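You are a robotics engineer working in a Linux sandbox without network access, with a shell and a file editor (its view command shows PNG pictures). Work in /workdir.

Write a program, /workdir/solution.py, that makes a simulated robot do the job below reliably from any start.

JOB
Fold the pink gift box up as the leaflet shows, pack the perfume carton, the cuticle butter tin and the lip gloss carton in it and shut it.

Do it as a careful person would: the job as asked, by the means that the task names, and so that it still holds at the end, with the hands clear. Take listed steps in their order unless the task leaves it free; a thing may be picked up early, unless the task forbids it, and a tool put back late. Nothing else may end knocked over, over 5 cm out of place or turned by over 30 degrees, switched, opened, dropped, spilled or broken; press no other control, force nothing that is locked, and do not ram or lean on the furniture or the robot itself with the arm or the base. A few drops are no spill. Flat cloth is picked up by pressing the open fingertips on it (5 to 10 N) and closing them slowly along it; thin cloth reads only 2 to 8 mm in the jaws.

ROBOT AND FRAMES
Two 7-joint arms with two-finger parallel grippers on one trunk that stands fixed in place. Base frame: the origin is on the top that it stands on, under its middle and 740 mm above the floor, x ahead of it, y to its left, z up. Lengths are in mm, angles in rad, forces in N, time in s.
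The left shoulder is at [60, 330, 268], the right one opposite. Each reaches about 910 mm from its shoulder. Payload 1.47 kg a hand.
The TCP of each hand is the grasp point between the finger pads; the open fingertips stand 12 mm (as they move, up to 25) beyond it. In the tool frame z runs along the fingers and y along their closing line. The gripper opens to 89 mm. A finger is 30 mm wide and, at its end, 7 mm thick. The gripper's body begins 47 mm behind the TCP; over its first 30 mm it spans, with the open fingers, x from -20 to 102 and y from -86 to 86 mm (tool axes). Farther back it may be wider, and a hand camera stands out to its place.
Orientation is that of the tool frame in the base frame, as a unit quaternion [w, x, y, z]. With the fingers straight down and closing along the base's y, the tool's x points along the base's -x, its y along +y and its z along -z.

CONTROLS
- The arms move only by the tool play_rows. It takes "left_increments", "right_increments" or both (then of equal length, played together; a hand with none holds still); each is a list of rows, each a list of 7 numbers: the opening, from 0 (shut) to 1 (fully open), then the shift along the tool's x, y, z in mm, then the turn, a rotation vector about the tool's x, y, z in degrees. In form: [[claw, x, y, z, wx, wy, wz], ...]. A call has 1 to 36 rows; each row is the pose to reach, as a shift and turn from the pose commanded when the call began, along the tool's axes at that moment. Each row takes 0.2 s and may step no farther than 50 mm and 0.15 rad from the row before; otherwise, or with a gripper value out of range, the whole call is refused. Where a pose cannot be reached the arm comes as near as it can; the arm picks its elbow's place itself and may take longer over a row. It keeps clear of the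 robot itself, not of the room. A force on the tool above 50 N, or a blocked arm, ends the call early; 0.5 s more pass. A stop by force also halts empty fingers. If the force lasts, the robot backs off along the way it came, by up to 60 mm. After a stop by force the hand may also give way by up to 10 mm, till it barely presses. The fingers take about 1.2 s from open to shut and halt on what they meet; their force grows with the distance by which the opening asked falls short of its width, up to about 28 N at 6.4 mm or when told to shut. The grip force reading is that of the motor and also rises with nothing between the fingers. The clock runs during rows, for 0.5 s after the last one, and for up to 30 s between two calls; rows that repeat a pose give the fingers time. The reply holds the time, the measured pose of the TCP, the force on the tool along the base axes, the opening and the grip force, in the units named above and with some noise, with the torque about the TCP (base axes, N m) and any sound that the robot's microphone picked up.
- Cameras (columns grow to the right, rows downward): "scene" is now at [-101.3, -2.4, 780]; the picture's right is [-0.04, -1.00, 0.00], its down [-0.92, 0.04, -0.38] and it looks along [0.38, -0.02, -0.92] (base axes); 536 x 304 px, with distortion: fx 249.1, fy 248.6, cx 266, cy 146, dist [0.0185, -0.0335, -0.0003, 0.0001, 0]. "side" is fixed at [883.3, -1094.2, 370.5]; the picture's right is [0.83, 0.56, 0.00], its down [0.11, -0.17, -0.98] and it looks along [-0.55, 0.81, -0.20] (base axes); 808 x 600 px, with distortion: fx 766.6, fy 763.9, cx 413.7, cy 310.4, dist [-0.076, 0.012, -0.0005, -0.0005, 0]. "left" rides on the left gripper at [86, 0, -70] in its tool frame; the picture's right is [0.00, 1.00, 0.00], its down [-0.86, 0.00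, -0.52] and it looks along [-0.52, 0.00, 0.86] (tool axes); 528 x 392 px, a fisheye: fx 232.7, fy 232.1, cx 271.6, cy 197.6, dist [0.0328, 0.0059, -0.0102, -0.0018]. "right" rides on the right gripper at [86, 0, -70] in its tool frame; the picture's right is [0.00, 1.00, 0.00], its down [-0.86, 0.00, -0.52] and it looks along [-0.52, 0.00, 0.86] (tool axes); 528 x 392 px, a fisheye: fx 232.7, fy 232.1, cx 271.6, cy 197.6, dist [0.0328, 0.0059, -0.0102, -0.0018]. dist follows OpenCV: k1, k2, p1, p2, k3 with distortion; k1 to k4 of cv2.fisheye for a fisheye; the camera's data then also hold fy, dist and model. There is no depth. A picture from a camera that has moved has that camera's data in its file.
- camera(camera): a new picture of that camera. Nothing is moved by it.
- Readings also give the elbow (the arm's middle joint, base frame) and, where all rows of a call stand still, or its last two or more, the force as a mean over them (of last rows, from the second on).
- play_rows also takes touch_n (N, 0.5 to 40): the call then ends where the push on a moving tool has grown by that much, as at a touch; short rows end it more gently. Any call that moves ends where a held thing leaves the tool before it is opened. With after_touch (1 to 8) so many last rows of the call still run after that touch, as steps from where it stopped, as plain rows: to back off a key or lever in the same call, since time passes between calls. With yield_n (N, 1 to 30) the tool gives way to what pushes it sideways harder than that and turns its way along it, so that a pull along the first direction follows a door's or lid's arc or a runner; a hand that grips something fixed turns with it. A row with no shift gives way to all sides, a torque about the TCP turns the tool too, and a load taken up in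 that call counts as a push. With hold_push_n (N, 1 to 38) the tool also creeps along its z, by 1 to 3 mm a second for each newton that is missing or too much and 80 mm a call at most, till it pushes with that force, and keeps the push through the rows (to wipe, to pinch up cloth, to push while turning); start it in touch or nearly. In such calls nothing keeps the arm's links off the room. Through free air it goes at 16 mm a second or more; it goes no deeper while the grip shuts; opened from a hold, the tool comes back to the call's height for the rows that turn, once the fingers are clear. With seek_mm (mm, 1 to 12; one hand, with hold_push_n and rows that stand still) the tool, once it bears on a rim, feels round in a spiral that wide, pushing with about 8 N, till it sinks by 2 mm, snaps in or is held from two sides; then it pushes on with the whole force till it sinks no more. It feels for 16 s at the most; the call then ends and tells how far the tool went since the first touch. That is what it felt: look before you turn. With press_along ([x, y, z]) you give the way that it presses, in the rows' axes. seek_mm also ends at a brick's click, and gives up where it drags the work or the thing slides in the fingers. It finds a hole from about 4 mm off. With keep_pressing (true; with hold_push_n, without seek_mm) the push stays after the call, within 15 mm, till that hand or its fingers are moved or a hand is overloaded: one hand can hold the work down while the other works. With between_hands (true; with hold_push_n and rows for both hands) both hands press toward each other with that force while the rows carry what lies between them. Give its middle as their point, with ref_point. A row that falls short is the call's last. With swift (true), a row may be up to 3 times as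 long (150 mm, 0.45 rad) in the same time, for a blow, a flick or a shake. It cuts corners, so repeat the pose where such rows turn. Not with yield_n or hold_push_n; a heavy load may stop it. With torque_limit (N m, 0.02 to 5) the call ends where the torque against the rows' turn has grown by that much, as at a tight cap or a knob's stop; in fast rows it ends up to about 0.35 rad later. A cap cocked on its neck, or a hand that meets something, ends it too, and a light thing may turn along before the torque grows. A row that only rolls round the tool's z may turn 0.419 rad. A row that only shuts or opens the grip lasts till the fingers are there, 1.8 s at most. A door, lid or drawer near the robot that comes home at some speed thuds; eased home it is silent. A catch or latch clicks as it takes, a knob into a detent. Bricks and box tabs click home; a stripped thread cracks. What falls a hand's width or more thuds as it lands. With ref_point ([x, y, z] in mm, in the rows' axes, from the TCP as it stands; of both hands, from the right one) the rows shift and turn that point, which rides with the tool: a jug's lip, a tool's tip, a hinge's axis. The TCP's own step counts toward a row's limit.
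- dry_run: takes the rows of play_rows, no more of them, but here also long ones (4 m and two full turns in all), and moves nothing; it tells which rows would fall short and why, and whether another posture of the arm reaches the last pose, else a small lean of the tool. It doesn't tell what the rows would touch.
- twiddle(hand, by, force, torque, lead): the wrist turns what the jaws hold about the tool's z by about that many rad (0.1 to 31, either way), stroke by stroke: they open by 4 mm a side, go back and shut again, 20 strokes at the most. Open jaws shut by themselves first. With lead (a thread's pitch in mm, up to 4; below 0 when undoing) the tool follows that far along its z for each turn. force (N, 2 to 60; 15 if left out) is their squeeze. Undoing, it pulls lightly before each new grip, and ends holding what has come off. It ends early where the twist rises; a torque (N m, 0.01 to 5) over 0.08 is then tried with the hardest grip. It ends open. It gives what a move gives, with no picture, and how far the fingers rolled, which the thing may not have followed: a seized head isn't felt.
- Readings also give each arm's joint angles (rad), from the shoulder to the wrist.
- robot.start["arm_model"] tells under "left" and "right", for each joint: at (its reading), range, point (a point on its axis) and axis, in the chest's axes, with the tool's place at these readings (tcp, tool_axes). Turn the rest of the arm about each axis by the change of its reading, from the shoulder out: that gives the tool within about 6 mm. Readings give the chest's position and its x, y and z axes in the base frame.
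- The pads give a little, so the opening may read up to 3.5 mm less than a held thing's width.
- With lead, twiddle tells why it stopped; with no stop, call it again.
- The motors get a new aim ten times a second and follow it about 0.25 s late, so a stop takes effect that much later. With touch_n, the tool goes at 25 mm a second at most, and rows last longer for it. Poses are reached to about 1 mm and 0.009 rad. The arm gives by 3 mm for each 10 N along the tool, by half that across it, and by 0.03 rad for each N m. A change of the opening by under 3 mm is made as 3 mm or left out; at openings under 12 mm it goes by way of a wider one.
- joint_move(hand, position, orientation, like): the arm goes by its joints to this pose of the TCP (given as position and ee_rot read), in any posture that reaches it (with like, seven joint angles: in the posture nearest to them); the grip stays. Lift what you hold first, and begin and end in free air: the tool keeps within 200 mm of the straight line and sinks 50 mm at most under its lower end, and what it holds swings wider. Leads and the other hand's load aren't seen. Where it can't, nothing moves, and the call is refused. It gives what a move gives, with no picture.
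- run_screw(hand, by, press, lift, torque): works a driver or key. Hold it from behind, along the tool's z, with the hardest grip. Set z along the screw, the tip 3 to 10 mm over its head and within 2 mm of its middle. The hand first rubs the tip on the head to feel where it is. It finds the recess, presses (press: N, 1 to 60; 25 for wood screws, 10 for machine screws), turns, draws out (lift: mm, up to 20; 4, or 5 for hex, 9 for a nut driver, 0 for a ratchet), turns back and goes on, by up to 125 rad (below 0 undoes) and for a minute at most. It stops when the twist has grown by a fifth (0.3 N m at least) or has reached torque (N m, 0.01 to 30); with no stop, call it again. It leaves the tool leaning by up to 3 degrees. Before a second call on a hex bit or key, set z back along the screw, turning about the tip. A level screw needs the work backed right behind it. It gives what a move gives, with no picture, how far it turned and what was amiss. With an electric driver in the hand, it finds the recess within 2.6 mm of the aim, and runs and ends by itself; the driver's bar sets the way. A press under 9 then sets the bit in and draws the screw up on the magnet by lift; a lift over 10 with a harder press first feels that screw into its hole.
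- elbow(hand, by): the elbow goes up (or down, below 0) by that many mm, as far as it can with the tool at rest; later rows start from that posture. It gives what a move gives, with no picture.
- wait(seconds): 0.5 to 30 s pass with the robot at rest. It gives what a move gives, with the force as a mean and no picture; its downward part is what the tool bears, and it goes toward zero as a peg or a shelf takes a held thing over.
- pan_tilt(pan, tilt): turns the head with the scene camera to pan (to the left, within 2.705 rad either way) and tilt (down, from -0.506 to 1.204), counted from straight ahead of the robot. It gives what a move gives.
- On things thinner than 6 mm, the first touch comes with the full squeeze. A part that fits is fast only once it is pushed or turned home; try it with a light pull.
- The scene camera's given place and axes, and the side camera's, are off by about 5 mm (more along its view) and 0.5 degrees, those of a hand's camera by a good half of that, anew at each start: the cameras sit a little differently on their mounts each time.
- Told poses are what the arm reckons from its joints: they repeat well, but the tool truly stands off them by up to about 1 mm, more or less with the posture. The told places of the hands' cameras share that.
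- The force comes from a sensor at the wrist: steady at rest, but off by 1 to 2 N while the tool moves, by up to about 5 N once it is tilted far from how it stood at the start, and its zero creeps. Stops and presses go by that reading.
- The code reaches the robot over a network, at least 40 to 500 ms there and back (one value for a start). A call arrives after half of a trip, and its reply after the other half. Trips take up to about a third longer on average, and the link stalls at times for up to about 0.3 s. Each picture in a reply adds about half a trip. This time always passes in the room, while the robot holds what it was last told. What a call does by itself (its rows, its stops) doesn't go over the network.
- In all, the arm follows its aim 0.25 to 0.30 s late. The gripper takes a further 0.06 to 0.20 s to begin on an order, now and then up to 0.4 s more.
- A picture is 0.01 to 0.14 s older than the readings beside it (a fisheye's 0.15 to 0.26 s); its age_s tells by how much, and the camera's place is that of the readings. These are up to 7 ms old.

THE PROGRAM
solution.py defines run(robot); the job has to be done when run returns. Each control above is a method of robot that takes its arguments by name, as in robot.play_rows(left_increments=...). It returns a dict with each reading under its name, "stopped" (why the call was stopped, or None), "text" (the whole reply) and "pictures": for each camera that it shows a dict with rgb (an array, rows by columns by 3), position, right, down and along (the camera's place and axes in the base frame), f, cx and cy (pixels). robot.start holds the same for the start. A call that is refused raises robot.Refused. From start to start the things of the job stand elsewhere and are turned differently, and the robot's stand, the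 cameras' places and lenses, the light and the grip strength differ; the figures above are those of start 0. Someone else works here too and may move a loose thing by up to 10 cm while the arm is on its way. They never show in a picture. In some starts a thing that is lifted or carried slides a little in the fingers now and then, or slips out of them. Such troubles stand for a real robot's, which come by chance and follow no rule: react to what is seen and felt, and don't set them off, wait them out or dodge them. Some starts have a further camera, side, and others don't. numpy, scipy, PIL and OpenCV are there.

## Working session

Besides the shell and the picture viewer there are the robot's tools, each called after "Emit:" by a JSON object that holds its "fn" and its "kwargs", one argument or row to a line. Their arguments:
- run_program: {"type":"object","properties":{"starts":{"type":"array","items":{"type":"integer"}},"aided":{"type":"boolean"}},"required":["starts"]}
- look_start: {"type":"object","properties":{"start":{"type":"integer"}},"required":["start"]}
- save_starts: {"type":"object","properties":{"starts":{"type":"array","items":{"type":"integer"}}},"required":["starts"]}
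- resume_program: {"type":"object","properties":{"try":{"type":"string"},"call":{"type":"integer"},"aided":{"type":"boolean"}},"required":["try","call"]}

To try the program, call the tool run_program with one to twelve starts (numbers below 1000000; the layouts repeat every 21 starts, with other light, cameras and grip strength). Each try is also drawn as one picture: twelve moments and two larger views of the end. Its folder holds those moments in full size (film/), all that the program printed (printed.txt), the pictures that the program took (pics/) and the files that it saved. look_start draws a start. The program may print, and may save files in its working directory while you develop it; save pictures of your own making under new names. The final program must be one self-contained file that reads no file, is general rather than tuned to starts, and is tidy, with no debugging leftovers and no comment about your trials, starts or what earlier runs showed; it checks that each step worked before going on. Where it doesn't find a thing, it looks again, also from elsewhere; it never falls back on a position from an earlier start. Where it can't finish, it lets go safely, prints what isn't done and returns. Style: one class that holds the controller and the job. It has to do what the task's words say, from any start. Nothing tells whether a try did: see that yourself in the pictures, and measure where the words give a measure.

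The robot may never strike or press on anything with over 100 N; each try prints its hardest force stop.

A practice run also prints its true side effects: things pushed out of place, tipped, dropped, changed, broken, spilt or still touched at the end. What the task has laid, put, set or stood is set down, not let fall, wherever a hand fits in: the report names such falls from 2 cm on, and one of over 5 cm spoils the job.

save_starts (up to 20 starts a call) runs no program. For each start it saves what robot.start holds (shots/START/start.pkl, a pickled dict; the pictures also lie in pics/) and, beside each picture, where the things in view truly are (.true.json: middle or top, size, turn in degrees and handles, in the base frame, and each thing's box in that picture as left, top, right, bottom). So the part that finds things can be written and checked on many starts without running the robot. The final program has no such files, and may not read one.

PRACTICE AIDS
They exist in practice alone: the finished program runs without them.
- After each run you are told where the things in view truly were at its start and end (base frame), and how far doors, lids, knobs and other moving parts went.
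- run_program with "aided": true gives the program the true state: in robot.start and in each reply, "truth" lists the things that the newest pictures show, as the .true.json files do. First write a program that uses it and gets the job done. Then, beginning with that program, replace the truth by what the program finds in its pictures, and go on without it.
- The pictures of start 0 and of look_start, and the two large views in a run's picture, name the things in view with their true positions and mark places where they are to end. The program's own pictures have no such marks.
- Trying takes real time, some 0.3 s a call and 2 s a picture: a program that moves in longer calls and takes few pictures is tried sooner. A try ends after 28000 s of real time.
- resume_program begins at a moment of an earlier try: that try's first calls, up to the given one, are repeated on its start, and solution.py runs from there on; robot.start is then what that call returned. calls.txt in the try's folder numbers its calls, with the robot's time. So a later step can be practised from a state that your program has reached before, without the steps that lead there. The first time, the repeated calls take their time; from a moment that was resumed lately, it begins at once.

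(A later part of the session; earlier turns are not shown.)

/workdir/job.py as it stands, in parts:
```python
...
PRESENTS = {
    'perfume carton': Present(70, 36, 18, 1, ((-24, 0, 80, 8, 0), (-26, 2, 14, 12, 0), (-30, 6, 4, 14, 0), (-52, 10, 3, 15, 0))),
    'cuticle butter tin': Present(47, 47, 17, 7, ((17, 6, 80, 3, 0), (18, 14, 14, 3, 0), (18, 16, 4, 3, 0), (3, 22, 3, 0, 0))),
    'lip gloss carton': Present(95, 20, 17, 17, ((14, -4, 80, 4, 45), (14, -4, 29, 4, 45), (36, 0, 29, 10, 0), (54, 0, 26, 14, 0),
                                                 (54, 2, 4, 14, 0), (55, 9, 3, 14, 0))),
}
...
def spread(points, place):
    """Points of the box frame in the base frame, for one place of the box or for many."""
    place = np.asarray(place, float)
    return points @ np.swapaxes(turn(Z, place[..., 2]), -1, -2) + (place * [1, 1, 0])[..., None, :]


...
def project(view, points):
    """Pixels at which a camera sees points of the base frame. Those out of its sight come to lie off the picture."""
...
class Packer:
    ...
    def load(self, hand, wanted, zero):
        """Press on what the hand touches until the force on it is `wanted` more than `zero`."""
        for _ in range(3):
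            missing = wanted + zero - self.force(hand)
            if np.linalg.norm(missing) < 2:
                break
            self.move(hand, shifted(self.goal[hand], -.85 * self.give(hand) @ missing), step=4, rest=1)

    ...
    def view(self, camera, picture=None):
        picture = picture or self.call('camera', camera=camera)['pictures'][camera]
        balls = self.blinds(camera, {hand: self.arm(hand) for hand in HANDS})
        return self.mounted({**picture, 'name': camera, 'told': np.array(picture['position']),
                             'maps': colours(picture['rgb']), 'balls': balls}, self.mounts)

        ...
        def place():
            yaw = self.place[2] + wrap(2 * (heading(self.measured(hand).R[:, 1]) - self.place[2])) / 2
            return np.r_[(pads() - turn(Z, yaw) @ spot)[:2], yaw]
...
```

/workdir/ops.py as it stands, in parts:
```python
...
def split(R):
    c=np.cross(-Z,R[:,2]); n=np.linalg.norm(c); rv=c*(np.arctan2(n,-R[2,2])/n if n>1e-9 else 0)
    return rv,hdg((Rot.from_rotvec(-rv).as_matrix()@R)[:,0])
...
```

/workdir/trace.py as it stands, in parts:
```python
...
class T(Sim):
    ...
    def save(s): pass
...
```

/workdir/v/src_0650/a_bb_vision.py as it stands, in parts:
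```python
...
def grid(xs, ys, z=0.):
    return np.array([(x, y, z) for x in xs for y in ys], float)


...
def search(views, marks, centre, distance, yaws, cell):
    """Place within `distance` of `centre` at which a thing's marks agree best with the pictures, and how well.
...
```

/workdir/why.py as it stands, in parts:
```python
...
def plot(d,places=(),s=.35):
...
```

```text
truly, parts that move: pink gift box front wall turns from 90 (shut) to 0 (open) degrees: 0 at the start, 0 to 139.9 on the way, 89.2 at the end; pink gift box left front ear turns from 90 (shut) to 0 (open) degrees: -0 at the start, -10.2 to 142.3 on the way, 89.5 at the end; pink gift box right front ear turns from 90 (shut) to 0 (open) degrees: -0 at the start, -10.2 to 140.1 on the way, 89.5 at the end; pink gift box left outer wall turns from 90 (shut) to 0 (open) degrees: -0 at the start, -0 to 90.4 on the way, 89.6 at the end; pink gift box right inner wall turns from 90 (shut) to 0 (open) degrees: 0 at the start, -0.1 to 108.5 on the way, 85.3 at the end; pink gift box left wall top turns from 90 (shut) to 0 (open) degrees: 0 at the start, -1.5 to 97.3 on the way, 91.9 at the end; pink gift box right wall top turns from 90 (shut) to 0 (open) degrees: 0 at the start, 0 to 97.5 on the way, 94 at the end; pink gift box left inner wall turns from 90 (shut) to 0 (open) degrees: 0 at the start, 0 to 108.7 on the way, 87.4 at the end

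start 44: the program ran to its end; ended at 2228 s after 861 calls; force stops 0; side effects: none; picture: runs/079_start44/film.png
truly, at the start (base frame, mm): pink gift box middle [100.0, -158.0, 2.0], turned -94.0 degrees; perfume carton middle [186.0, -546.0, 13.0], turned -83.0 degrees; pink gift box inside top [104.0, -158.0, 3.0], turned -94.0 degrees; cuticle butter tin middle [107.0, -556.0, 13.0], turned -83.0 degrees; lip gloss carton middle [256.0, -538.0, 13.0], turned -83.0 degrees; gift box leaflet middle [492.0, -152.0, 133.0], turned -94.0 degrees; present tray middle [177.0, -548.0, 5.0], turned -83.0 degrees; pink gift box left lid wing middle [277.0, -65.0, 2.0], turned to 0.0 degrees (shut 90.0, open 0.0); pink gift box tuck flap middle [349.0, -175.0, 2.0], turned to -0.0 degrees (shut 90.0, open 0.0); pink gift box right inner wall middle [87.0, -352.0, 2.0], turned to 0.0 degrees (shut 90.0, open 0.0); pink gift box lid middle [269.0, -170.0, 2.0], turned to -0.0 degrees (shut 90.0, open 0.0); pink gift box left back ear middle [192.0, -50.0, 2.0], turned to 0.0 degrees (shut 90.0, open 0.0); pink gift box back wall middle [186.0, -164.0, 2.0], turned to -0.0 degrees (shut 90.0, open 0.0); pink gift box right outer wall middle [92.0, -283.0, 2.0], turned to -0.0 degrees (shut 90.0, open 0.0); pink gift box right lid wing middle [262.0, -275.0, 2.0], turned to 0.0 degrees (shut 90.0, open 0.0); pink gift box right front ear middle [9.0, -266.0, 2.0], turned to -0.0 degrees (shut 90.0, open 0.0)
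truly, at the end (base frame, mm): pink gift box middle [280.0, -180.0, 2.0], turned 76.0 degrees; perfume carton middle [282.0, -123.0, 12.0], turned -14.0 degrees; pink gift box inside top [276.0, -179.0, 3.0], turned 76.0 degrees; cuticle butter tin middle [258.0, -177.0, 12.0], turned -96.0 degrees; lip gloss carton middle [262.0, -232.0, 12.0], turned -14.0 degrees; pink gift box right wall top middle [302.0, -93.0, 65.0], turned to 85.8 degrees (shut 90.0, open 0.0); pink gift box right lid wing middle [300.0, -100.0, 41.0], turned to 89.0 degrees (shut 90.0, open 0.0); pink gift box right outer wall middle [303.0, -89.0, 33.0], turned to 89.6 degrees (shut 90.0, open 0.0); pink gift box right inner wall middle [301.0, -96.0, 34.0], turned to 93.6 degrees (shut 90.0, open 0.0); pink gift box right front ear middle [331.0, -100.0, 32.0], turned to 89.5 degrees (shut 90.0, open 0.0); pink gift box right back ear middle [273.0, -86.0, 31.0], turned to 89.5 degrees (shut 90.0, open 0.0); pink gift box lid middle [280.0, -180.0, 64.0], turned to 89.4 degrees (shut 90.0, open 0.0); pink gift box tuck flap middle [330.0, -193.0, 35.0], turned to 90.3 degrees (shut 90.0, open 0.0); pink gift box front wall middle [333.0, -193.0, 33.0], turned to 89.2 degrees (shut 90.0, open 0.0); pink gift box back wall middle [228.0, -167.0, 33.0], turned to 91.2 degrees (shut 90.0, open 0.0); pink gift box left wall top middle [258.0, -268.0, 65.0], turned to 90.2 degrees (shut 90.0, open 0.0)
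truly, parts that move: pink gift box left lid wing turns from 90 (shut) to 0 (open) degrees: 0 at the start, 0 to 151.2 on the way, 89 at the end; pink gift box tuck flap turns from 90 (shut) to 0 (open) degrees: -0 at the start, -0 to 145.5 on the way, 90.3 at the end; pink gift box right inner wall turns from 90 (shut) to 0 (open) degrees: 0 at the start, 0 to 108.7 on the way, 93.6 at the end; pink gift box lid turns from 90 (shut) to 0 (open) degrees: -0 at the start, -35 to 90 on the way, 89.4 at the end; pink gift box left back ear turns from 90 (shut) to 0 (open) degrees: 0 at the start, -8.6 to 137.3 on the way, 89.5 at the end; pink gift box back wall turns from 90 (shut) to 0 (open) degrees: -0 at the start, -0.1 to 140.3 on the way, 91.2 at the end; pink gift box right outer wall turns from 90 (shut) to 0 (open) degrees: -0 at the start, -0 to 90.4 on the way, 89.6 at the end; pink gift box right lid wing turns from 90 (shut) to 0 (open) degrees: 0 at the start, 0 to 149.1 on the way, 89 at the end

start 45: the program ran to its end; ended at 1897 s after 747 calls; force stops 0; side effects: none; picture: runs/079_start45/film.png
truly, at the start (base frame, mm): pink gift box middle [98.0, -140.0, 2.0], turned -87.0 degrees; perfume carton middle [205.0, -554.0, 13.0], turned 116.0 degrees; pink gift box inside top [102.0, -140.0, 3.0], turned -87.0 degrees; cuticle butter tin middle [277.0, -519.0, 13.0], turned 116.0 degrees; lip gloss carton middle [142.0, -585.0, 13.0], turned 116.0 degrees; gift box leaflet middle [482.0, -169.0, 133.0], turned -89.0 degrees; pink gift box tuck flap middle [347.0, -126.0, 2.0], turned to -0.0 degrees (shut 90.0, open 0.0); pink gift box left lid wing middle [262.0, -26.0, 2.0], turned to 0.0 degrees (shut 90.0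, open 0.0); pink gift box lid middle [267.0, -131.0, 2.0], turned to -0.0 degrees (shut 90.0, open 0.0); present tray middle [214.0, -550.0, 5.0], turned 116.0 degrees; pink gift box left back ear middle [176.0, -22.0, 2.0], turned to 0.0 degrees (shut 90.0, open 0.0); pink gift box right lid wing middle [273.0, -236.0, 2.0], turned to 0.0 degrees (shut 90.0, open 0.0); pink gift box back wall middle [184.0, -136.0, 2.0], turned to -0.0 degrees (shut 90.0, open 0.0); pink gift box right inner wall middle [109.0, -334.0, 2.0], turned to 0.0 degrees (shut 90.0, open 0.0)
truly, at the end (base frame, mm): pink gift box middle [238.0, -318.0, 2.0], turned 91.0 degrees; perfume carton middle [229.0, -367.0, 12.0], turned -180.0 degrees; pink gift box inside top [234.0, -318.0, 3.0], turned 91.0 degrees; cuticle butter tin middle [218.0, -315.0, 12.0], turned 117.0 degrees; lip gloss carton middle [142.0, -585.0, 13.0], turned 116.0 degrees; gift box leaflet middle [482.0, -169.0, 133.0], turned -89.0 degrees; pink gift box right wall top middle [237.0, -228.0, 65.0], turned to 87.2 degrees (shut 90.0, open 0.0); pink gift box right front ear middle [268.0, -228.0, 32.0], turned to 89.5 degrees (shut 90.0, open 0.0); pink gift box front wall middle [293.0, -318.0, 33.0], turned to 89.4 degrees (shut 90.0, open 0.0); pink gift box right inner wall middle [237.0, -232.0, 34.0], turned to 92.2 degrees (shut 90.0, open 0.0); pink gift box right outer wall middle [237.0, -225.0, 33.0], turned to 89.6 degrees (shut 90.0, open 0.0); pink gift box right lid wing middle [165.0, -214.0, 114.0], turned to 0.3 degrees (shut 90.0, open 0.0); pink gift box tuck flap middle [153.0, -319.0, 192.0], turned to 24.5 degrees (shut 90.0, open 0.0); pink gift box lid middle [167.0, -319.0, 114.0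], turned to -17.8 degrees (shut 90.0, open 0.0); pink gift box left wall top middle [239.0, -409.0, 64.0], turned to 92.6 degrees (shut 90.0, open 0.0); pink gift box back wall middle [184.0, -319.0, 33.0], turned to 89.1 degrees (shut 90.0, open 0.0)
truly, parts that move: pink gift box tuck flap turns from 90 (shut) to 0 (open) degrees: -0 at the start, -0 to 50.4 on the way, 24.5 at the end; pink gift box left lid wing turns from 90 (shut) to 0 (open) degrees: 0 at the start, 0 to 0.3 on the way, 0.2 at the end; pink gift box lid turns from 90 (shut) to 0 (open) degrees: -0 at the start, -35.3 to 13.7 on the way, -17.8 at the end; pink gift box left back ear turns from 90 (shut) to 0 (open) degrees: 0 at the start, -8.4 to 136.4 on the way, 89.5 at the end; pink gift box right lid wing turns from 90 (shut) to 0 (open) degrees: 0 at the start, 0 to 0.4 on the way, 0.3 at the end; pink gift box back wall turns from 90 (shut) to 0 (open) degrees: -0 at the start, -0.1 to 140.2 on the way, 89.1 at the end; pink gift box right inner wall turns from 90 (shut) to 0 (open) degrees: 0 at the start, 0 to 109.4 on the way, 92.2 at the end; pink gift box right back ear turns from 90 (shut) to 0 (open) degrees: 0 at the start, -1 to 137.3 on the way, 89.5 at the end

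start 54: the program ran to its end; ended at 1757 s after 683 calls; force stops 0; side effects: none; picture: runs/079_start54/film.png
truly, at the start (base frame, mm): pink gift box middle [119.0, -155.0, 2.0], turned -71.0 degrees; perfume carton middle [103.0, -551.0, 13.0], turned 28.0 degrees; pink gift box inside top [123.0, -153.0, 3.0], turned -71.0 degrees; cuticle butter tin middle [141.0, -622.0, 13.0], turned 28.0 degrees; lip gloss carton middle [71.0, -489.0, 13.0], turned 28.0 degrees; pink gift box tuck flap middle [355.0, -73.0, 2.0], turned to -0.0 degrees (shut 90.0, open 0.0); present tray middle [108.0, -560.0, 5.0], turned 28.0 degrees; gift box leaflet middle [460.0, -269.0, 133.0], turned -108.0 degrees; pink gift box lid middle [279.0, -99.0, 2.0], turned to -0.0 degrees (shut 90.0, open 0.0); pink gift box left lid wing middle [245.0, 0.0, 2.0], turned to 0.0 degrees (shut 90.0, open 0.0); pink gift box right lid wing middle [314.0, -198.0, 2.0], turned to 0.0 degrees (shut 90.0, open 0.0); pink gift box back wall middle [200.0, -127.0, 2.0], turned to -0.0 degrees (shut 90.0, open 0.0); pink gift box left back ear middle [162.0, -20.0, 2.0], turned to 0.0 degrees (shut 90.0, open 0.0); pink gift box right back ear middle [236.0, -235.0, 2.0], turned to 0.0 degrees (shut 90.0, open 0.0); pink gift box right inner wall middle [183.0, -338.0, 2.0], turned to 0.0 degrees (shut 90.0, open 0.0); pink gift box right front ear middle [77.0, -290.0, 2.0], turned to -0.0 degrees (shut 90.0, open 0.0)
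truly, at the end (base frame, mm): pink gift box middle [258.0, -20.0, 2.0], turned 30.0 degrees; perfume carton middle [208.0, -40.0, 12.0], turned 120.0 degrees; pink gift box inside top [256.0, -17.0, 3.0], turned 30.0 degrees; cuticle butter tin middle [141.0, -622.0, 13.0], turned 28.0 degrees; lip gloss carton middle [71.0, -489.0, 13.0], turned 28.0 degrees; pink gift box front wall middle [285.0, -68.0, 33.0], turned to 89.8 degrees (shut 90.0, open 0.0); pink gift box tuck flap middle [216.0, 54.0, 192.0], turned to 20.4 degrees (shut 90.0, open 0.0); pink gift box right wall top middle [337.0, 24.0, 64.0], turned to 93.4 degrees (shut 90.0, open 0.0); pink gift box lid middle [223.0, 41.0, 114.0], turned to -17.0 degrees (shut 90.0, open 0.0); pink gift box right front ear middle [352.0, -2.0, 32.0], turned to 89.5 degrees (shut 90.0, open 0.0); pink gift box left wall top middle [180.0, -65.0, 64.0], turned to 91.6 degrees (shut 90.0, open 0.0); pink gift box right lid wing middle [315.0, 93.0, 115.0], turned to 0.2 degrees (shut 90.0, open 0.0); pink gift box right inner wall middle [334.0, 22.0, 33.0], turned to 86.0 degrees (shut 90.0, open 0.0); pink gift box right outer wall middle [340.0, 26.0, 33.0], turned to 89.6 degrees (shut 90.0, open 0.0); pink gift box left front ear middle [195.0, -91.0, 32.0], turned to 89.5 degrees (shut 90.0, open 0.0); pink gift box left inner wall middle [183.0, -63.0, 33.0], turned to 87.7 degrees (shut 90.0, open 0.0)
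truly, parts that move: pink gift box tuck flap turns from 90 (shut) to 0 (open) degrees: -0 at the start, -0 to 50.9 on the way, 20.4 at the end; pink gift box lid turns from 90 (shut) to 0 (open) degrees: -0 at the start, -34.6 to 13.6 on the way, -17 at the end; pink gift box left lid wing turns from 90 (shut) to 0 (open) degrees: 0 at the start, 0 to 0.7 on the way, 0.4 at the end; pink gift box right lid wing turns from 90 (shut) to 0 (open) degrees: 0 at the start, 0 to 0.7 on the way, 0.2 at the end; pink gift box back wall turns from 90 (shut) to 0 (open) degrees: -0 at the start, -0.1 to 140.1 on the way, 89.2 at the end; pink gift box left back ear turns from 90 (shut) to 0 (open) degrees: 0 at the start, -8.1 to 139.8 on the way, 89.5 at the end; pink gift box right back ear turns from 90 (shut) to 0 (open) degrees: 0 at the start, -1 to 138.2 on the way, 89.5 at the end; pink gift box right inner wall turns from 90 (shut) to 0 (open) degrees: 0 at the start, 0 to 106.2 on the way, 86 at the end

start 58: the program ran to its end; ended at 1866 s after 726 calls; force stops 0; side effects: none; picture: runs/079_start58/film.png
truly, at the start (base frame, mm): pink gift box middle [87.0, -159.0, 2.0], turned -102.0 degrees; perfume carton middle [212.0, -532.0, 13.0], turned -14.0 degrees; pink gift box inside top [91.0, -160.0, 3.0], turned -102.0 degrees; cuticle butter tin middle [193.0, -610.0, 13.0], turned -14.0 degrees; lip gloss carton middle [228.0, -464.0, 13.0], turned -14.0 degrees; present tray middle [209.0, -542.0, 5.0], turned -14.0 degrees; pink gift box left lid wing middle [275.0, -93.0, 2.0], turned to 0.0 degrees (shut 90.0, open 0.0); gift box leaflet middle [473.0, -268.0, 133.0], turned -97.0 degrees; pink gift box tuck flap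 middle [331.0, -213.0, 2.0], turned to -0.0 degrees (shut 90.0, open 0.0); pink gift box left back ear middle [194.0, -66.0, 2.0], turned to 0.0 degrees (shut 90.0, open 0.0); pink gift box lid middle [252.0, -195.0, 2.0], turned to -0.0 degrees (shut 90.0, open 0.0); pink gift box right inner wall middle [45.0, -349.0, 2.0], turned to 0.0 degrees (shut 90.0, open 0.0); pink gift box back wall middle [171.0, -177.0, 2.0], turned to -0.0 degrees (shut 90.0, open 0.0); pink gift box left inner wall middle [129.0, 31.0, 2.0], turned to 0.0 degrees (shut 90.0, open 0.0); pink gift box left wall top middle [121.0, -3.0, 2.0], turned to 0.0 degrees (shut 90.0, open 0.0); pink gift box left outer wall middle [114.0, -37.0, 2.0], turned to -0.0 degrees (shut 90.0, open 0.0)
truly, at the end (base frame, mm): pink gift box middle [259.0, -21.0, 2.0], turned 30.0 degrees; perfume carton middle [209.0, -41.0, 12.0], turned -61.0 degrees; pink gift box inside top [257.0, -18.0, 3.0], turned 30.0 degrees; cuticle butter tin middle [193.0, -610.0, 13.0], turned -14.0 degrees; lip gloss carton middle [228.0, -464.0, 13.0], turned -14.0 degrees; pink gift box right lid wing middle [314.0, 93.0, 114.0], turned to 0.2 degrees (shut 90.0, open 0.0); pink gift box right wall top middle [337.0, 24.0, 64.0], turned to 93.7 degrees (shut 90.0, open 0.0); pink gift box right front ear middle [352.0, -3.0, 32.0], turned to 89.5 degrees (shut 90.0, open 0.0); pink gift box right outer wall middle [340.0, 26.0, 33.0], turned to 89.6 degrees (shut 90.0, open 0.0); pink gift box right inner wall middle [334.0, 22.0, 33.0], turned to 85.7 degrees (shut 90.0, open 0.0); pink gift box right back ear middle [321.0, 50.0, 32.0], turned to 89.5 degrees (shut 90.0, open 0.0); pink gift box tuck flap middle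 [215.0, 54.0, 192.0], turned to 20.6 degrees (shut 90.0, open 0.0); pink gift box lid middle [223.0, 41.0, 114.0], turned to -17.6 degrees (shut 90.0, open 0.0); pink gift box front wall middle [286.0, -68.0, 33.0], turned to 89.2 degrees (shut 90.0, open 0.0); pink gift box back wall middle [231.0, 26.0, 33.0], turned to 89.1 degrees (shut 90.0, open 0.0); present tray middle [209.0, -542.0, 5.0], turned -14.0 degrees
truly, parts that move: pink gift box left lid wing turns from 90 (shut) to 0 (open) degrees: 0 at the start, 0 to 0.3 on the way, 0.2 at the end; pink gift box tuck flap turns from 90 (shut) to 0 (open) degrees: -0 at the start, -0 to 51.2 on the way, 20.6 at the end; pink gift box left back ear turns from 90 (shut) to 0 (open) degrees: 0 at the start, -9 to 139.4 on the way, 89.5 at the end; pink gift box lid turns from 90 (shut) to 0 (open) degrees: -0 at the start, -35.3 to 15 on the way, -17.6 at the end; pink gift box right inner wall turns from 90 (shut) to 0 (open) degrees: 0 at the start, 0 to 109.1 on the way, 85.7 at the end; pink gift box back wall turns from 90 (shut) to 0 (open) degrees: -0 at the start, -0.1 to 140.5 on the way, 89.1 at the end; pink gift box left inner wall turns from 90 (shut) to 0 (open) degrees: 0 at the start, 0 to 109.7 on the way, 87.5 at the end; pink gift box left wall top turns from 90 (shut) to 0 (open) degrees: 0 at the start, -1 to 94.7 on the way, 91.8 at the end
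```

```bash
cd /workdir; for s in 42 47 50 55 51 52 44 45 54 58; do echo "== $s"; grep -e PRINT -e CRASH -e '  ! ' runs/079_start$s/full.txt | grep -v -e 'held thing' -e 'heard: click' | cut -c1-170 | awk '{k=$0; sub(/^#[0-9]+ \[[0-9\/]+\]/,"",k); if(k!=p) print; p=k}' | head -12; done
```

```text
== 42
#808 [2460/221]* PRINT The box is folded, packed and shut.
== 47
#645 [1967/178]* PRINT Stopped: the lip gloss carton cannot be found. Not done: pack the presents, shut the box.
== 50
#614 [2232/265]* PRINT Stopped: could not roll a side wall in. Not done: fold the box up, pack the presents, shut the box.
== 55
#116 [359/48]* PRINT Trying again to bend the tuck flap: the right arm cannot make room
#222 [683/79]* PRINT Trying again to turn a front ear in: something is in the way of the left hand
#650 [2049/244]* PRINT Stopped: could not roll a side wall in. Not done: fold the box up, pack the presents, shut the box.
== 51
#28 [95/12]*   ! the left upper arm leant on something, up to 5 N
#564 [1727/136]* PRINT Trying again to pack the cuticle butter tin: the present is not between the fingers
#652 [1900/156]* PRINT Stopped: the lip gloss carton cannot be found. Not done: pack the presents, shut the box.
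== 52
#870 [2472/230]* PRINT The box is folded, packed and shut.
== 44
#861 [2504/241]* PRINT The box is folded, packed and shut.
== 45
#284 [896/86]*   ! left hand out of reach, approached as far as the arm can: row 6 (row 6: the arm would meet the other arm; short by 4.0 mm and 0.0 rad)
#746 [2294/209]* PRINT Stopped: the lip gloss carton cannot be found. Not done: pack the presents, shut the box.
== 54
#305 [964/109]* PRINT Trying again to turn a front ear in: the left arm cannot make room
#513 [1606/177]* PRINT Trying again to bend a side flap: the left arm cannot make room
#681 [2032/204]* PRINT Stopped: the perfume carton cannot be found. Not done: pack the presents, shut the box.
== 58
#724 [2147/204]* PRINT Stopped: the perfume carton cannot be found. Not done: pack the presents, shut the box.
```

```bash
cd /workdir; for s in 47 51 45 54 58; do echo "== $s"; grep ' sight ' runs/079_start$s/full.txt | tail -27 | grep -e "$( [ $s = 54 -o $s = 58 ] && echo perf || echo lip)" | cut -c1-130; done; cat src/a_bb_vision.py | head -75
```

```text
== 47
#609 [1896/171]  sight lip  left 1.23 0.81 38 [ 0.8 -0.8  0.4] [52.9  2.  12. ] (-97, 0)
#611 [1899/172]  sight lip  left 0.54 0.14 46 [ 18.5 -12.    2.1] [52.9  2.  12. ] (-97, 0)
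#617 [1910/173]  sight lip  right 0.33 0.00 1 [-87.5 394.1 -16. ] [52.9  2.  12. ] (-97, 0)
#623 [1923/174]  sight lip  left 1.11 0.80 46 [-0.6  0.2  0.5] [52.9  2.  12. ] (-97, 0)
#629 [1935/175]  sight lip  right 0.33 0.00 1 [ 31.8 115.   62. ] [52.9  2.  12. ] (-97, 0)
#632 [1941/176]  sight lip  right 0.33 0.00 0 [-101.2  -72.    62. ] [52.9  2.  12. ] (-97, 0)
#636 [1951/177]  sight lip  right 0.33 0.00 0 [-101.2  332.   -22. ] [52.9  2.  12. ] (-97, 0)
#642 [1962/178]  sight lip  left 1.07 0.00 0 [-21.2   6.   -4. ] [52.9  2.  12. ] (-97, 0)
#645 [1967/178]  sight lip  left 0.33 0.00 1 [170.8 437.  -16. ] [52.9  2.  12. ] (-97, 0)
== 51
#618 [1831/150]  sight lip  left 0.53 0.21 35 [-16.1 -13.3 -10.5] [52.6  4.9 12. ] (-92, 0)
#623 [1841/150]  sight lip  right 0.98 0.50 46 [0.4 0.3 0.4] [52.6  4.9 12. ] (-92, 0)
#629 [1850/151]  sight lip  right 0.33 0.00 0 [202.4 184.4 -18. ] [52.6  4.9 12. ] (-92, 0)
#633 [1857/152]  sight lip  right 1.19 0.50 46 [-5.1  5.8 -0.2] [52.6  4.9 12. ] (-92, 0)
#636 [1862/153]  sight lip  right 1.18 0.31 28 [-9.8 -4.6 -3.8] [52.6  4.9 12. ] (-92, 0)
#639 [1869/154]  sight lip  right 0.81 0.17 14 [18.  12.  17.7] [52.6  4.9 12. ] (-92, 0)
#644 [1881/154]  sight lip  right 0.33 0.00 0 [-162.5  167.8  -90. ] [52.6  4.9 12. ] (-92, 0)
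#648 [1893/155]  sight lip  right 0.33 0.00 0 [ 367.5 -266.2  -60. ] [52.6  4.9 12. ] (-92, 0)
#652 [1900/156]  sight lip  left 0.33 0.00 1 [445.5 152.8  54. ] [52.6  4.9 12. ] (-92, 0)
== 45
#720 [2247/204]  sight lip  right 1.15 0.82 46 [-1.6 -0.6 -1. ] [-265.3  100.6   13. ] (25, 0)
#723 [2251/205]  sight lip  right 1.14 0.64 46 [ 1.9 -0.2 -2.1] [-265.3  100.6   13. ] (25, 0)
#726 [2258/206]  sight lip  left 1.15 0.90 46 [ 0.4 -0.9 -0.7] [-265.3  100.6   13. ] (25, 0)
#732 [2269/207]  sight lip  right 0.33 0.00 0 [141.  176.2  52. ] [-265.3  100.6   13. ] (25, 0)
#736 [2278/207]  sight lip  right 1.22 0.43 40 [  7.2 -16.3  -7.6] [-265.3  100.6   13. ] (25, 0)
#737 [2280/207]  sight lip  left 0.31 0.00 0 [-108.3  146.3   76. ] [-265.3  100.6   13. ] (25, 0)
#740 [2284/208]  sight lip  right 0.33 0.00 0 [-192.3  499.3  -86. ] [-265.3  100.6   13. ] (25, 0)
#743 [2290/209]  sight lip  right 0.32 0.00 0 [454.7  80.3  10. ] [-265.3  100.6   13. ] (25, 0)
#746 [2294/209]  sight lip  right 0.33 0.00 0 [298.7 487.3  10. ] [-265.3  100.6   13. ] (25, 0)
== 54
#645 [1951/199]  sight perf right 1.22 0.91 42 [-0.2 -0.3  0.1] [-53.3   7.7  12. ] (90, 0)
#647 [1957/200]  sight perf right 1.16 0.91 42 [-1.4 -1.3  0.6] [-53.3   7.7  12. ] (90, 0)
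#651 [1966/200]  sight perf right 0.68 0.00 0 [-282.1 -496.2   66. ] [-53.3   7.7  12. ] (90, 0)
#654 [1975/201]  sight perf left 0.89 0.24 41 [187.   -4.6 -47.3] [-53.3   7.7  12. ] (90, 0)
#661 [1992/201]  sight perf left 0.99 0.33 42 [-223.6  -54.   -32.5] [-53.3   7.7  12. ] (90, 0)
#667 [2005/202]  sight perf right 0.73 0.22 42 [-247.  -369.9  -47.6] [-53.3   7.7  12. ] (90, 0)
#673 [2015/202]  sight perf left 0.76 0.00 0 [-255.5  181.7   66. ] [-53.3   7.7  12. ] (90, 0)
#678 [2026/203]  sight perf right 0.99 0.35 42 [ 172.2 -555.3  -31.4] [-53.3   7.7  12. ] (90, 0)
#681 [2032/204]  sight perf left 0.91 0.28 42 [179.8 -33.9 -34. ] [-53.3   7.7  12. ] (90, 0)
== 58
#695 [2081/199]  sight perf right 1.11 0.91 42 [-1.3  0.5  0.4] [-53.3   7.7  12. ] (-91, 0)
#698 [2087/200]  sight perf right 1.24 0.91 42 [-1.1  0.7  0.6] [-53.3   7.7  12. ] (-91, 0)
#702 [2096/201]  sight perf right 0.81 0.40 16 [-100.2 -324.7  -58.5] [-53.3   7.7  12. ] (-91, 0)
#706 [2106/201]  sight perf right 0.86 0.00 0 [-132.1 -153.7   85. ] [-53.3   7.7  12. ] (-91, 0)
#710 [2113/202]  sight perf right 0.91 0.20 26 [-197.2 -221.4   66.2] [-53.3   7.7  12. ] (-91, 0)
#713 [2121/202]  sight perf right 0.97 0.19 28 [-245.6 -365.3  -46.5] [-53.3   7.7  12. ] (-91, 0)
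#717 [2134/203]  sight perf right 0.95 0.38 28 [-135.3 -238.7   22. ] [-53.3   7.7  12. ] (-91, 0)
#722 [2142/203]  sight perf right 0.75 0.41 42 [ 123.1 -352.7  -24.9] [-53.3   7.7  12. ] (-91, 0)
#724 [2147/203]  sight perf left 1.02 0.28 14 [ 96.2 182.8 -46.8] [-53.3   7.7  12. ] (-91, 0)
def ramp(value, low, high):
    return np.clip((value - low) / (high - low), 0, 1)


def blur(image, width):
    return cv2.GaussianBlur(image, (0, 0), width)


def colours(rgb):
    """Maps that are about 1 where a picture shows a thing's colour, and about 0 round it.

    Tints are measured from those of the wood and of the grey things in the same picture, whatever the light.
    """
    r, g, b = np.moveaxis(np.log(blur(rgb.astype(np.float32), .7) + 4), -1, 0)
    pink, yellow = .92 * r - 1.3 * g + .38 * b, .38 * r + .54 * g - .92 * b
    bright = g > min(3.7, np.median(g))
    wooden = bright & (yellow > np.percentile(yellow[bright], 82))
    pink, light = pink - np.median(pink[wooden]), g - np.median(g[wooden])
    yellow = yellow - np.percentile(yellow[bright & (abs(pink) < .07)], 8)
    lit, plain = ramp(light, -1.9, -1.5), ramp(abs(pink), .16, .08)
    maps = {
        'lit': lit,
        'pink': pink / .25 * lit,
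        'wood': ramp(yellow + 2.5 * np.minimum(pink, 0), .08, .2) * plain * lit,
        'grey': 1 - yellow / .25,
        'table': np.maximum(np.clip(yellow / max(np.median(yellow[wooden]), .25), 0, 1) * plain, ramp(pink, .1, .18)) * lit,
        'perfume carton': ramp(light, -.4, .15) * ramp(yellow, 0, .07) * ramp(yellow, .31, .22) * plain,
        'cuticle butter tin': ramp(-pink, .1, .4),
        'lip gloss carton': np.minimum(ramp(-yellow - pink / 4, 0, .09), ramp(pink, .03, .17)),
    }
    return {name: image.astype(np.float32) for name, image in maps.items()}


def project(view, points):
    """Pixels at which a camera sees points of the base frame. Those out of its sight come to lie off the picture."""
    x, y, z = np.moveaxis((points - view['position']) @ view['axes'], -1, 0)
    aside, k = np.hypot(x, y) + 1e-9, view['dist']
    angle = np.arctan2(aside, z)
    if view['model'] == 'fisheye':
        radius = angle * np.polyval([k[3], k[2], k[1], k[0], 1], angle ** 2)
    else:
        radius = np.tan(np.minimum(angle, 1))
        radius = radius * np.polyval([k[4], k[1], k[0], 1], radius ** 2)
    pixels = np.stack([view['cx'] + view['f'] * radius * x / aside, view['cy'] + view['fy'] * radius * y / aside], -1)
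    return np.where((angle < (1.04 if view['model'] == 'fisheye' else .92))[..., None], pixels, -9)


def sample(image, pixels):
    """Values of an image at a table of pixels; zero off the picture."""
    return cv2.remap(image, pixels.astype(np.float32), None, cv2.INTER_LINEAR)


def rectangle(length, width, corner=0.):
    """Outline of a rectangle with round corners."""
    return [(np.sign(cos(quarter)) * (length / 2 - corner) + corner * cos(quarter + by),
             np.sign(sin(quarter)) * (width / 2 - corner) + corner * sin(quarter + by))
            for quarter in (45, 135, 225, 315) for by in ((-45, -22.5, 0, 22.5, 45) if corner else (0,))]


def grid(xs, ys, z=0.):
    return np.array([(x, y, z) for x in xs for y in ys], float)


def solid(outlines, thickness, spacing):
    """Plates with these outlines: points along their rims, the way out at each, and the plate that each is on."""
    rims = []
    for plate, outline in enumerate(outlines):
        corners = np.c_[outline, np.full(len(outline), thickness / 2)]
        for start, end in zip(corners, np.roll(corners, -1, 0)):
            out = unit(cross(end - start, Z))
            count = round(np.linalg.norm(end - start) / spacing)
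            rims += [(start + (end - start) * (k + .5) / count, out * np.sign(out @ (start - corners.mean(0))), plate)
                     for k in range(count)]
    return Solid(thickness, *map(np.array, zip(*rims)))
```

```bash
cd /workdir; sed -n 76,190p src/a_bb_vision.py; cat > sightstat.py <<'EOF'
import re,glob,sys,numpy as np
import matplotlib; matplotlib.use('Agg'); import matplotlib.pyplot as P
fig,ax=P.subplots(1,3,figsize=(15,5))
for f in sum((glob.glob(f'runs/{r}_*/full.txt') for r in sys.argv[1:]),[]):
    for l in open(f):
        m=re.search(r'sight (\w+) +(\w+) ([\d.-]+) ([\d.]+) (\d+) \[([^\]]*)\] \[([^\]]*)\]',l)
        if m:
            e=np.array(m[6].split(),float); at=np.array(m[7].split(),float); d=np.hypot(*e[:2]); inside=abs(at[0])<90 and abs(at[1])<55
            ax['pcl'.index(m[1][0])].plot(float(m[3]),float(m[4]),'s' if inside else 'o',color='g' if d<4 else 'orange' if d<25 else 'r',mfc='none')
for a,n in zip(ax,'pcl'): a.set_title(n); a.grid()
P.tight_layout(); P.savefig('v/sightstat.png',dpi=80)
EOF
python sightstat.py 079 078
```

```text
def rim(shape, frames):
    R, t = frames
    return np.einsum('nij,nj->ni', R[shape.plates], shape.points) + t[shape.plates]


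def covers(shape, frames, eye, rays, length=np.inf):
    """Which rays from `eye` meet a shape within so many times their length."""
    met = np.zeros(len(rays), bool)
    for plate, (R, t) in enumerate(zip(*frames)):
        start, ways = (eye - t) @ R, rays @ R + 1e-9
        far = (shape.thickness / 2 - start[2]) / ways[:, 2]
        own = shape.plates == plate
        beyond = (start + ways * far[:, None]) @ shape.outs[own].T - dot(shape.points[own], shape.outs[own])
        met |= (far > 0) & (far < length) & (beyond.max(1) < .5)
    return met


def contour(shape, frames, eye):
    """The outline of a shape's faces as seen from `eye`: which rim points are on it, where, and the way across it."""
    R, middle = frames[0][shape.plates], rim(shape, frames)
    out, up, rays = np.einsum('nij,nj->ni', R, shape.outs), R[:, :, 2], unit(middle - eye)
    facing = dot(rays, up)
    below = (facing > 0) != (dot(rays, out) < 0) * (shape.thickness > CARD)
    points = middle + up * np.where(below, -.5, .5)[:, None] * shape.thickness
    across = unit(cross(rays, cross(up, out)))
    across *= np.sign(dot(across, out))[:, None]
    on = abs(facing) > .12
    for far in (3, 8):
        on &= ~covers(shape, frames, eye, points + far * across - eye)
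    return on, points[on], across[on]


def hidden(eye, points, balls):
    """Which points lie behind one of the balls."""
    rays, centres = points - eye, balls[:, :3] - eye
    along = unit(rays) @ centres.T
    return ((dot(centres, centres) - along ** 2 < balls[:, 3] ** 2) & (along > 0)
            & (along < np.linalg.norm(rays, axis=1)[:, None])).any(1)


def in_sight(view, points):
    """Which points are in a camera's picture and not behind the robot."""
    column, row = project(view, points).T
    aside = abs(column - view['cx'])
    last = view['cy'] * 2 - 12 if view['name'] == 'scene' else np.where(aside > 175, 320, 222)
    return (row > 10) & (row < last) & (aside < view['cx'] - 20) & ~hidden(view['position'], points, view['balls'])


def find_edges(view, colour, points, across, span):
    """By how many pixels the edge of a colour lies out across an expected outline, and how clear it is."""
    steps, rows = np.arange(-span - 8, span + 9), np.arange(len(points))
    pixel = np.linalg.norm(points - view['position'], axis=1)[:, None, None] / view['f']
    pixels = project(view, points[:, None] + across[:, None] * pixel * steps[:, None])
    values, lit = (sample(view['maps'][name], pixels) for name in (colour, 'lit'))

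    def mean(profile, first, last):
        return np.mean([profile[:, 8 + k:9 + k + 2 * span] for k in range(first, last + 1)], 0)
    within, without = mean(values, -4, -2), mean(values, 2, 4)
    slope = np.minimum(mean(values, -2, -1), 1.2) - mean(values, 1, 2)
    clear = np.minimum(np.minimum(within, 1) - without, 1)
    if colour not in PRESENTS:
        clear *= (mean(lit, 4, 8) > .8) & (mean(lit, -7, -3) > .8)
    best = (clear + .5 * slope - .25 * (steps[8:-8] / span) ** 2).argmax(1)
    share = (mean(values, -2, 2) - mean(values, 3, 4)) / np.maximum(mean(values, -4, -3) - mean(values, 3, 4), .2)
    return steps[best + 8] + np.clip(5 * share[rows, best] - 2.5, -1.5, 1.5), ramp(clear[rows, best], .25, .5)


def search(views, marks, centre, distance, yaws, cell):
    """Place within `distance` of `centre` at which a thing's marks agree best with the pictures, and how well.

    Each set of marks has points of the thing, a function that scores a picture's colours from -1 to 1, and a weight.
    """
    cells = int(distance / cell)
    margin = int(max(np.linalg.norm(points[:, :2], axis=1).max() for points, *_ in marks) / cell) + 2
    line = np.arange(-cells - margin, cells + margin + 1) * cell
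    plane = np.stack(np.meshgrid(line + centre[0], line + centre[1], 0., indexing='ij'), -1)[:, :, 0]
    totals = np.zeros((len(yaws), 2 * cells + 1, 2 * cells + 1), np.float32)
    for points, score, weight in marks:
        levels = np.round(points[:, 2] / cell) * cell
        images = [score(view['maps']) for view in views]
        for level in np.unique(levels):
            chosen = points[levels == level]
            seen = np.array([sample(image, project(view, plane + Z * chosen[:, 2].mean())) for view, image in zip(views, images)])
            mean = seen.sum(0) / np.maximum(np.minimum(2 * abs(seen), 1).sum(0), 1) * weight / len(points)
            for total, yaw in zip(totals, yaws):
                for i, j in np.round(spread(chosen, (0, 0, yaw))[:, :2] / cell).astype(int) + margin:
                    total += mean[i:i + 2 * cells + 1, j:j + 2 * cells + 1]
    k, i, j = np.unravel_index(totals.argmax(), totals.shape)
    return np.array([centre[0] + (i - cells) * cell, centre[1] + (j - cells) * cell, yaws[k]], float), totals.max()


def box_frames(state):
    """Turns and shifts of all panels, for a state made of the box's place and its crease angles."""
    frames = panel_frames(dict(zip(CREASES, state[3:])))
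    return (turn(Z, state[2]) @ np.array([frames[name][0] for name in PANELS]),
            spread(np.array([frames[name][1] for name in PANELS]), state[:3]))


def lying(height=0., slope=0.):
    """Function that gives the frame of a single plate for its place."""
    return lambda place: ((turn(Z, place[2]) @ turn(X, slope))[None], np.array([[place[0], place[1], height]]))


def present_shape(present):
    """The coloured part of a present, and the function that gives its frame."""
    outline = rectangle(present.length, present.width, present.width / 2 * (present.length == present.width))
    return solid([outline], present.shown, 5), lying(4 + present.height - present.shown)


BLANK = solid([outline for *_, outline in PANELS.values()], CARD, 9)

Traceback (most recent call last):
  File "/workdir/sightstat.py", line 2, in <module>
    import matplotlib; matplotlib.use('Agg'); import matplotlib.pyplot as P
    ^^^^^^^^^^^^^^^^^
ModuleNotFoundError: No module named 'matplotlib'
```

```bash
cd /workdir; ls runs/079_start45/pics | tail -8; ls runs/079_start45/pics | wc -l; cat runs/079_start45/pics/720_right.json | head -c 900; echo; tail -3 runs/079_start45/calls.txt | cut -c1-200; cat mont.py; cat vis.py | head -40
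```

```text
795_left.json
795_left.png
798_right.json
798_right.png
801_right.json
801_right.png
804_right.json
804_right.png
232

745 1895.6 s play_rows
746 1895.7 s camera
747 1897.2 s play_rows
import sys
from PIL import Image, ImageDraw
def mont(paths, out, cols=3, scale=1.0, crop=None, labels=None):
    ims=[]
    for i,p in enumerate(paths):
        im=Image.open(p).convert('RGB')
        if crop: im=im.crop(crop)
        if scale!=1: im=im.resize((int(im.width*scale),int(im.height*scale)),Image.LANCZOS)
        ImageDraw.Draw(im).text((3,3),labels[i] if labels else '/'.join(p.split('/')[-3:]),fill=(255,255,0))
        ims.append(im)
    w=max(i.width for i in ims);h=max(i.height for i in ims)
    rows=(len(ims)+cols-1)//cols
    M=Image.new('RGB',(w*cols,h*rows))
    for k,im in enumerate(ims): M.paste(im,((k%cols)*w,(k//cols)*h))
    M.save(out)
if __name__=='__main__':
    mont(sys.argv[4:],sys.argv[1],int(sys.argv[2]),float(sys.argv[3]))
import numpy as np,cv2,pickle
from job import *
class R:
    class Refused(Exception): pass
    def __init__(s,st): s.start=st
def draw(im,view,P,col,s=1,r=0):
    for p in project(view,P):
        if p[0]>=0: cv2.circle(im,(int(round((p[0]+.5)*s-.5)),int(round((p[1]+.5)*s-.5))),r,col,-1)cat: runs/079_start45/pics/720_right.json: No such file or directory
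```

```bash
cd /workdir; ls runs/079_start45/pics | grep json | tail -22 | tr '\n' ' '; cat runs/079_start45/pics/795_left.json | tr -d ' \n' | head -c 900; echo; grep camera runs/079_start45/calls.txt | tail -22 | cut -d' ' -f1 | tr '\n' ' '; grep -c camera runs/079_start45/calls.txt;  ls runs/079_start45/pics | grep json | head -22 | tr '\n' ' '; grep camera runs/079_start45/calls.txt | head -22 | cut -d' ' -f1 | tr '\n' ' '
```

```text
728_left.json 732_left.json 733_right.json 735_right.json 739_right.json 747_right.json 752_right.json 753_left.json 757_right.json 760_right.json 768_right.json 773_right.json 774_right.json 778_right.json 781_right.json 784_left.json 790_right.json 794_right.json 795_left.json 798_right.json 801_right.json 804_right.json {"position":[468.9,-77.9,359.1],"right":[-0.7096,-0.7045,0.0101],"down":[-0.5971,0.6089,0.522],"along":[-0.3739,0.3644,-0.8528],"f":232.7,"cx":271.6,"cy":197.6,"fy":232.1,"dist":[0.0328,0.0059,-0.0102,-0.0018],"model":"fisheye","age_s":0.21}
671 675 676 678 682 690 695 696 700 703 710 715 716 720 723 726 732 736 737 740 743 746 112
000_left.json 000_right.json 000_scene.json 000_side.json 002_scene.json 004_scene.json 006_scene.json 008_scene.json 010_scene.json 015_left.json 020_left.json 028_right.json 031_right.json 032_left.json 037_right.json 040_right.json 047_left.json 065_right.json 077_right.json 089_right.json 100_right.json 114_right.json 2 4 6 8 10 14 18 24 26 27 31 33 38 52 62 72 81 93 102 111 122 129 
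```

```bash
cd /workdir; export OMP_NUM_THREADS=1; cat > sights.py <<'EOF'
"""dataset of present sightings: python sights.py RUN.. -> v/sights.pkl"""
import re,glob,sys,json,pickle,os
from PIL import Image
from job import *
FULL={n[:4].strip():n for n in PRESENTS}
def nums(s): return np.array(s.split(),float)
def collect(run):
    pics=[p[:-5] for p in sorted(glob.glob(run+'/pics/*.json')) if not os.path.basename(p).startswith('000') and 'true' not in p]
    calls=[int(l.split()[0]) for l in open(run+'/calls.txt') if l.split()[-1]=='camera']
    log=pickle.load(open(run+'/log.pkl','rb')); first=int(re.match(r'#(\d+)',open(run+'/full.txt').readline())[1]); first=first if first>30 else 0
    calls=calls[-len(pics):]; off=len(log)+first-int(open(run+'/calls.txt').readlines()[-1].split()[0])
    pic={c+off:p for c,p in zip(calls,pics)}; ats=sorted(glob.glob(run+'/at*.pkl')); out={}
    for l in open(run+'/full.txt'):
        m=re.match(r'#(\d+) \S+ look \d+ \S+ \[([^\]]*)\]',l)
        if m: place=nums(m[2])
        m=re.match(r'#(\d+) \S+ +sight (\w+) +(\w+) ([\d.-]+) ([\d.]+) (\d+) \[([^\]]*)\] \[([^\]]*)\] \((-?\d+), (\d+)',l)
        if m and int(m[1]) in pic:
            n=int(m[1]); at=pickle.load(open([a for a in ats if int(a[-8:-4])<=n][-1],'rb'))
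            e=out.setdefault(n,dict(run=run,n=n,pic=pic[n],name=m[3],reading=log[n-1-first],place=place,state={k:at[k] for k in('folds','mounts','mount_doubt','tray','table')},true={},old={}))
            q=nums(m[8]); e['true'][FULL[m[2]]]=np.r_[spread(q[None],place)[0,:2],place[2]+int(m[9]),q[2],int(m[10]),abs(q[0])<90 and abs(q[1])<55]; e['old'][FULL[m[2]]]=(float(m[4]),float(m[5]),nums(m[7]))
    return list(out.values())
def setup(e):
    d=Packer.__new__(Packer); d.__dict__.update(e['state']); d.place=e['place']; d.reading=e['reading']; d.locked={1,-1}; d.presents={}; d.note=lambda *a:setattr(d,'last',a)
    pic=json.load(open(e['pic']+'.json')); pic['rgb']=np.array(Image.open(e['pic']+'.png').convert('RGB'))
    return d,d.view(e['name'],pic)
if __name__=='__main__':
    E=[e for r in sys.argv[1:] for run in sorted(glob.glob(f'runs/{r}_*')) if os.path.exists(run+'/log.pkl') for e in collect(run)]
    pickle.dump(E,open('v/sights.pkl','wb')); print(len(E))
EOF
python sights.py 079; cat > t.py <<'EOF'
from sights import *
E=pickle.load(open('v/sights.pkl','rb'))
ims=[]
for s,n,nm in ((47,609,'l'),(51,623,'l'),(51,633,'l'),(45,720,'l'),(45,726,'l'),(54,647,'p')):
    e=[e for e in E if e['run'].endswith(str(s)) and e['n']==n][0]; d,v=setup(e); name=[k for k in PRESENTS if k[0]==nm][0]
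    c=project(v,np.r_[e['true'][name][:2],20][None])[0].astype(int); x,y=np.clip(c[0]-80,0,368),np.clip(c[1]-60,0,272)
    a=v['rgb'][y:y+120,x:x+160]; b=np.repeat((v['maps'][name][y:y+120,x:x+160,None]*255).astype(np.uint8),3,2)
    ims.append(cv2.resize(np.hstack([a,b]),None,fx=2,fy=2,interpolation=cv2.INTER_CUBIC))
Image.fromarray(np.vstack([np.hstack(ims[k:k+2]) for k in (0,2,4)])).save('v/t.png')
EOF
python t.py
```

```text
108Traceback (most recent call last):
  File "/workdir/t.py", line 5, in <module>
    e=[e for e in E if e['run'].endswith(str(s)) and e['n']==n][0]; d,v=setup(e); name=[k for k in PRESENTS if k[0]==nm][0]
                                                                        ~~~~~^^^
  File "/workdir/sights.py", line 25, in setup
    return d,d.view(e['name'],pic)
             ~~~~~~^^^^^^^^^^^^^^^
  File "/workdir/job.py", line 946, in view
    balls = self.blinds(camera, {hand: self.arm(hand) for hand in HANDS})
                                       ~~~~~~~~^^^^^^
  File "/workdir/job.py", line 643, in arm
    return self.posture(hand, self.measured(hand))[0]
                              ~~~~~~~~~~~~~^^^^^^
  File "/workdir/job.py", line 450, in measured
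    w, x, y, z = self.reading[hand + '_ee_rot']
                 ~~~~~~~~~~~~^^^^^^^^^^^^^^^^^^
KeyError: 'left_ee_rot'
```

View /workdir/v/t.png

```text
The path /workdir/v/t.png does not exist. Please provide a valid path.
```

```bash
cd /workdir; export OMP_NUM_THREADS=1; sed -i "s/reading=log\[n-1-first\]/reading=[r for r in log[:n-first] if 'left_ee_rot' in r][-1]/" sights.py; python sights.py 079; python t.py
```

```text
108
```

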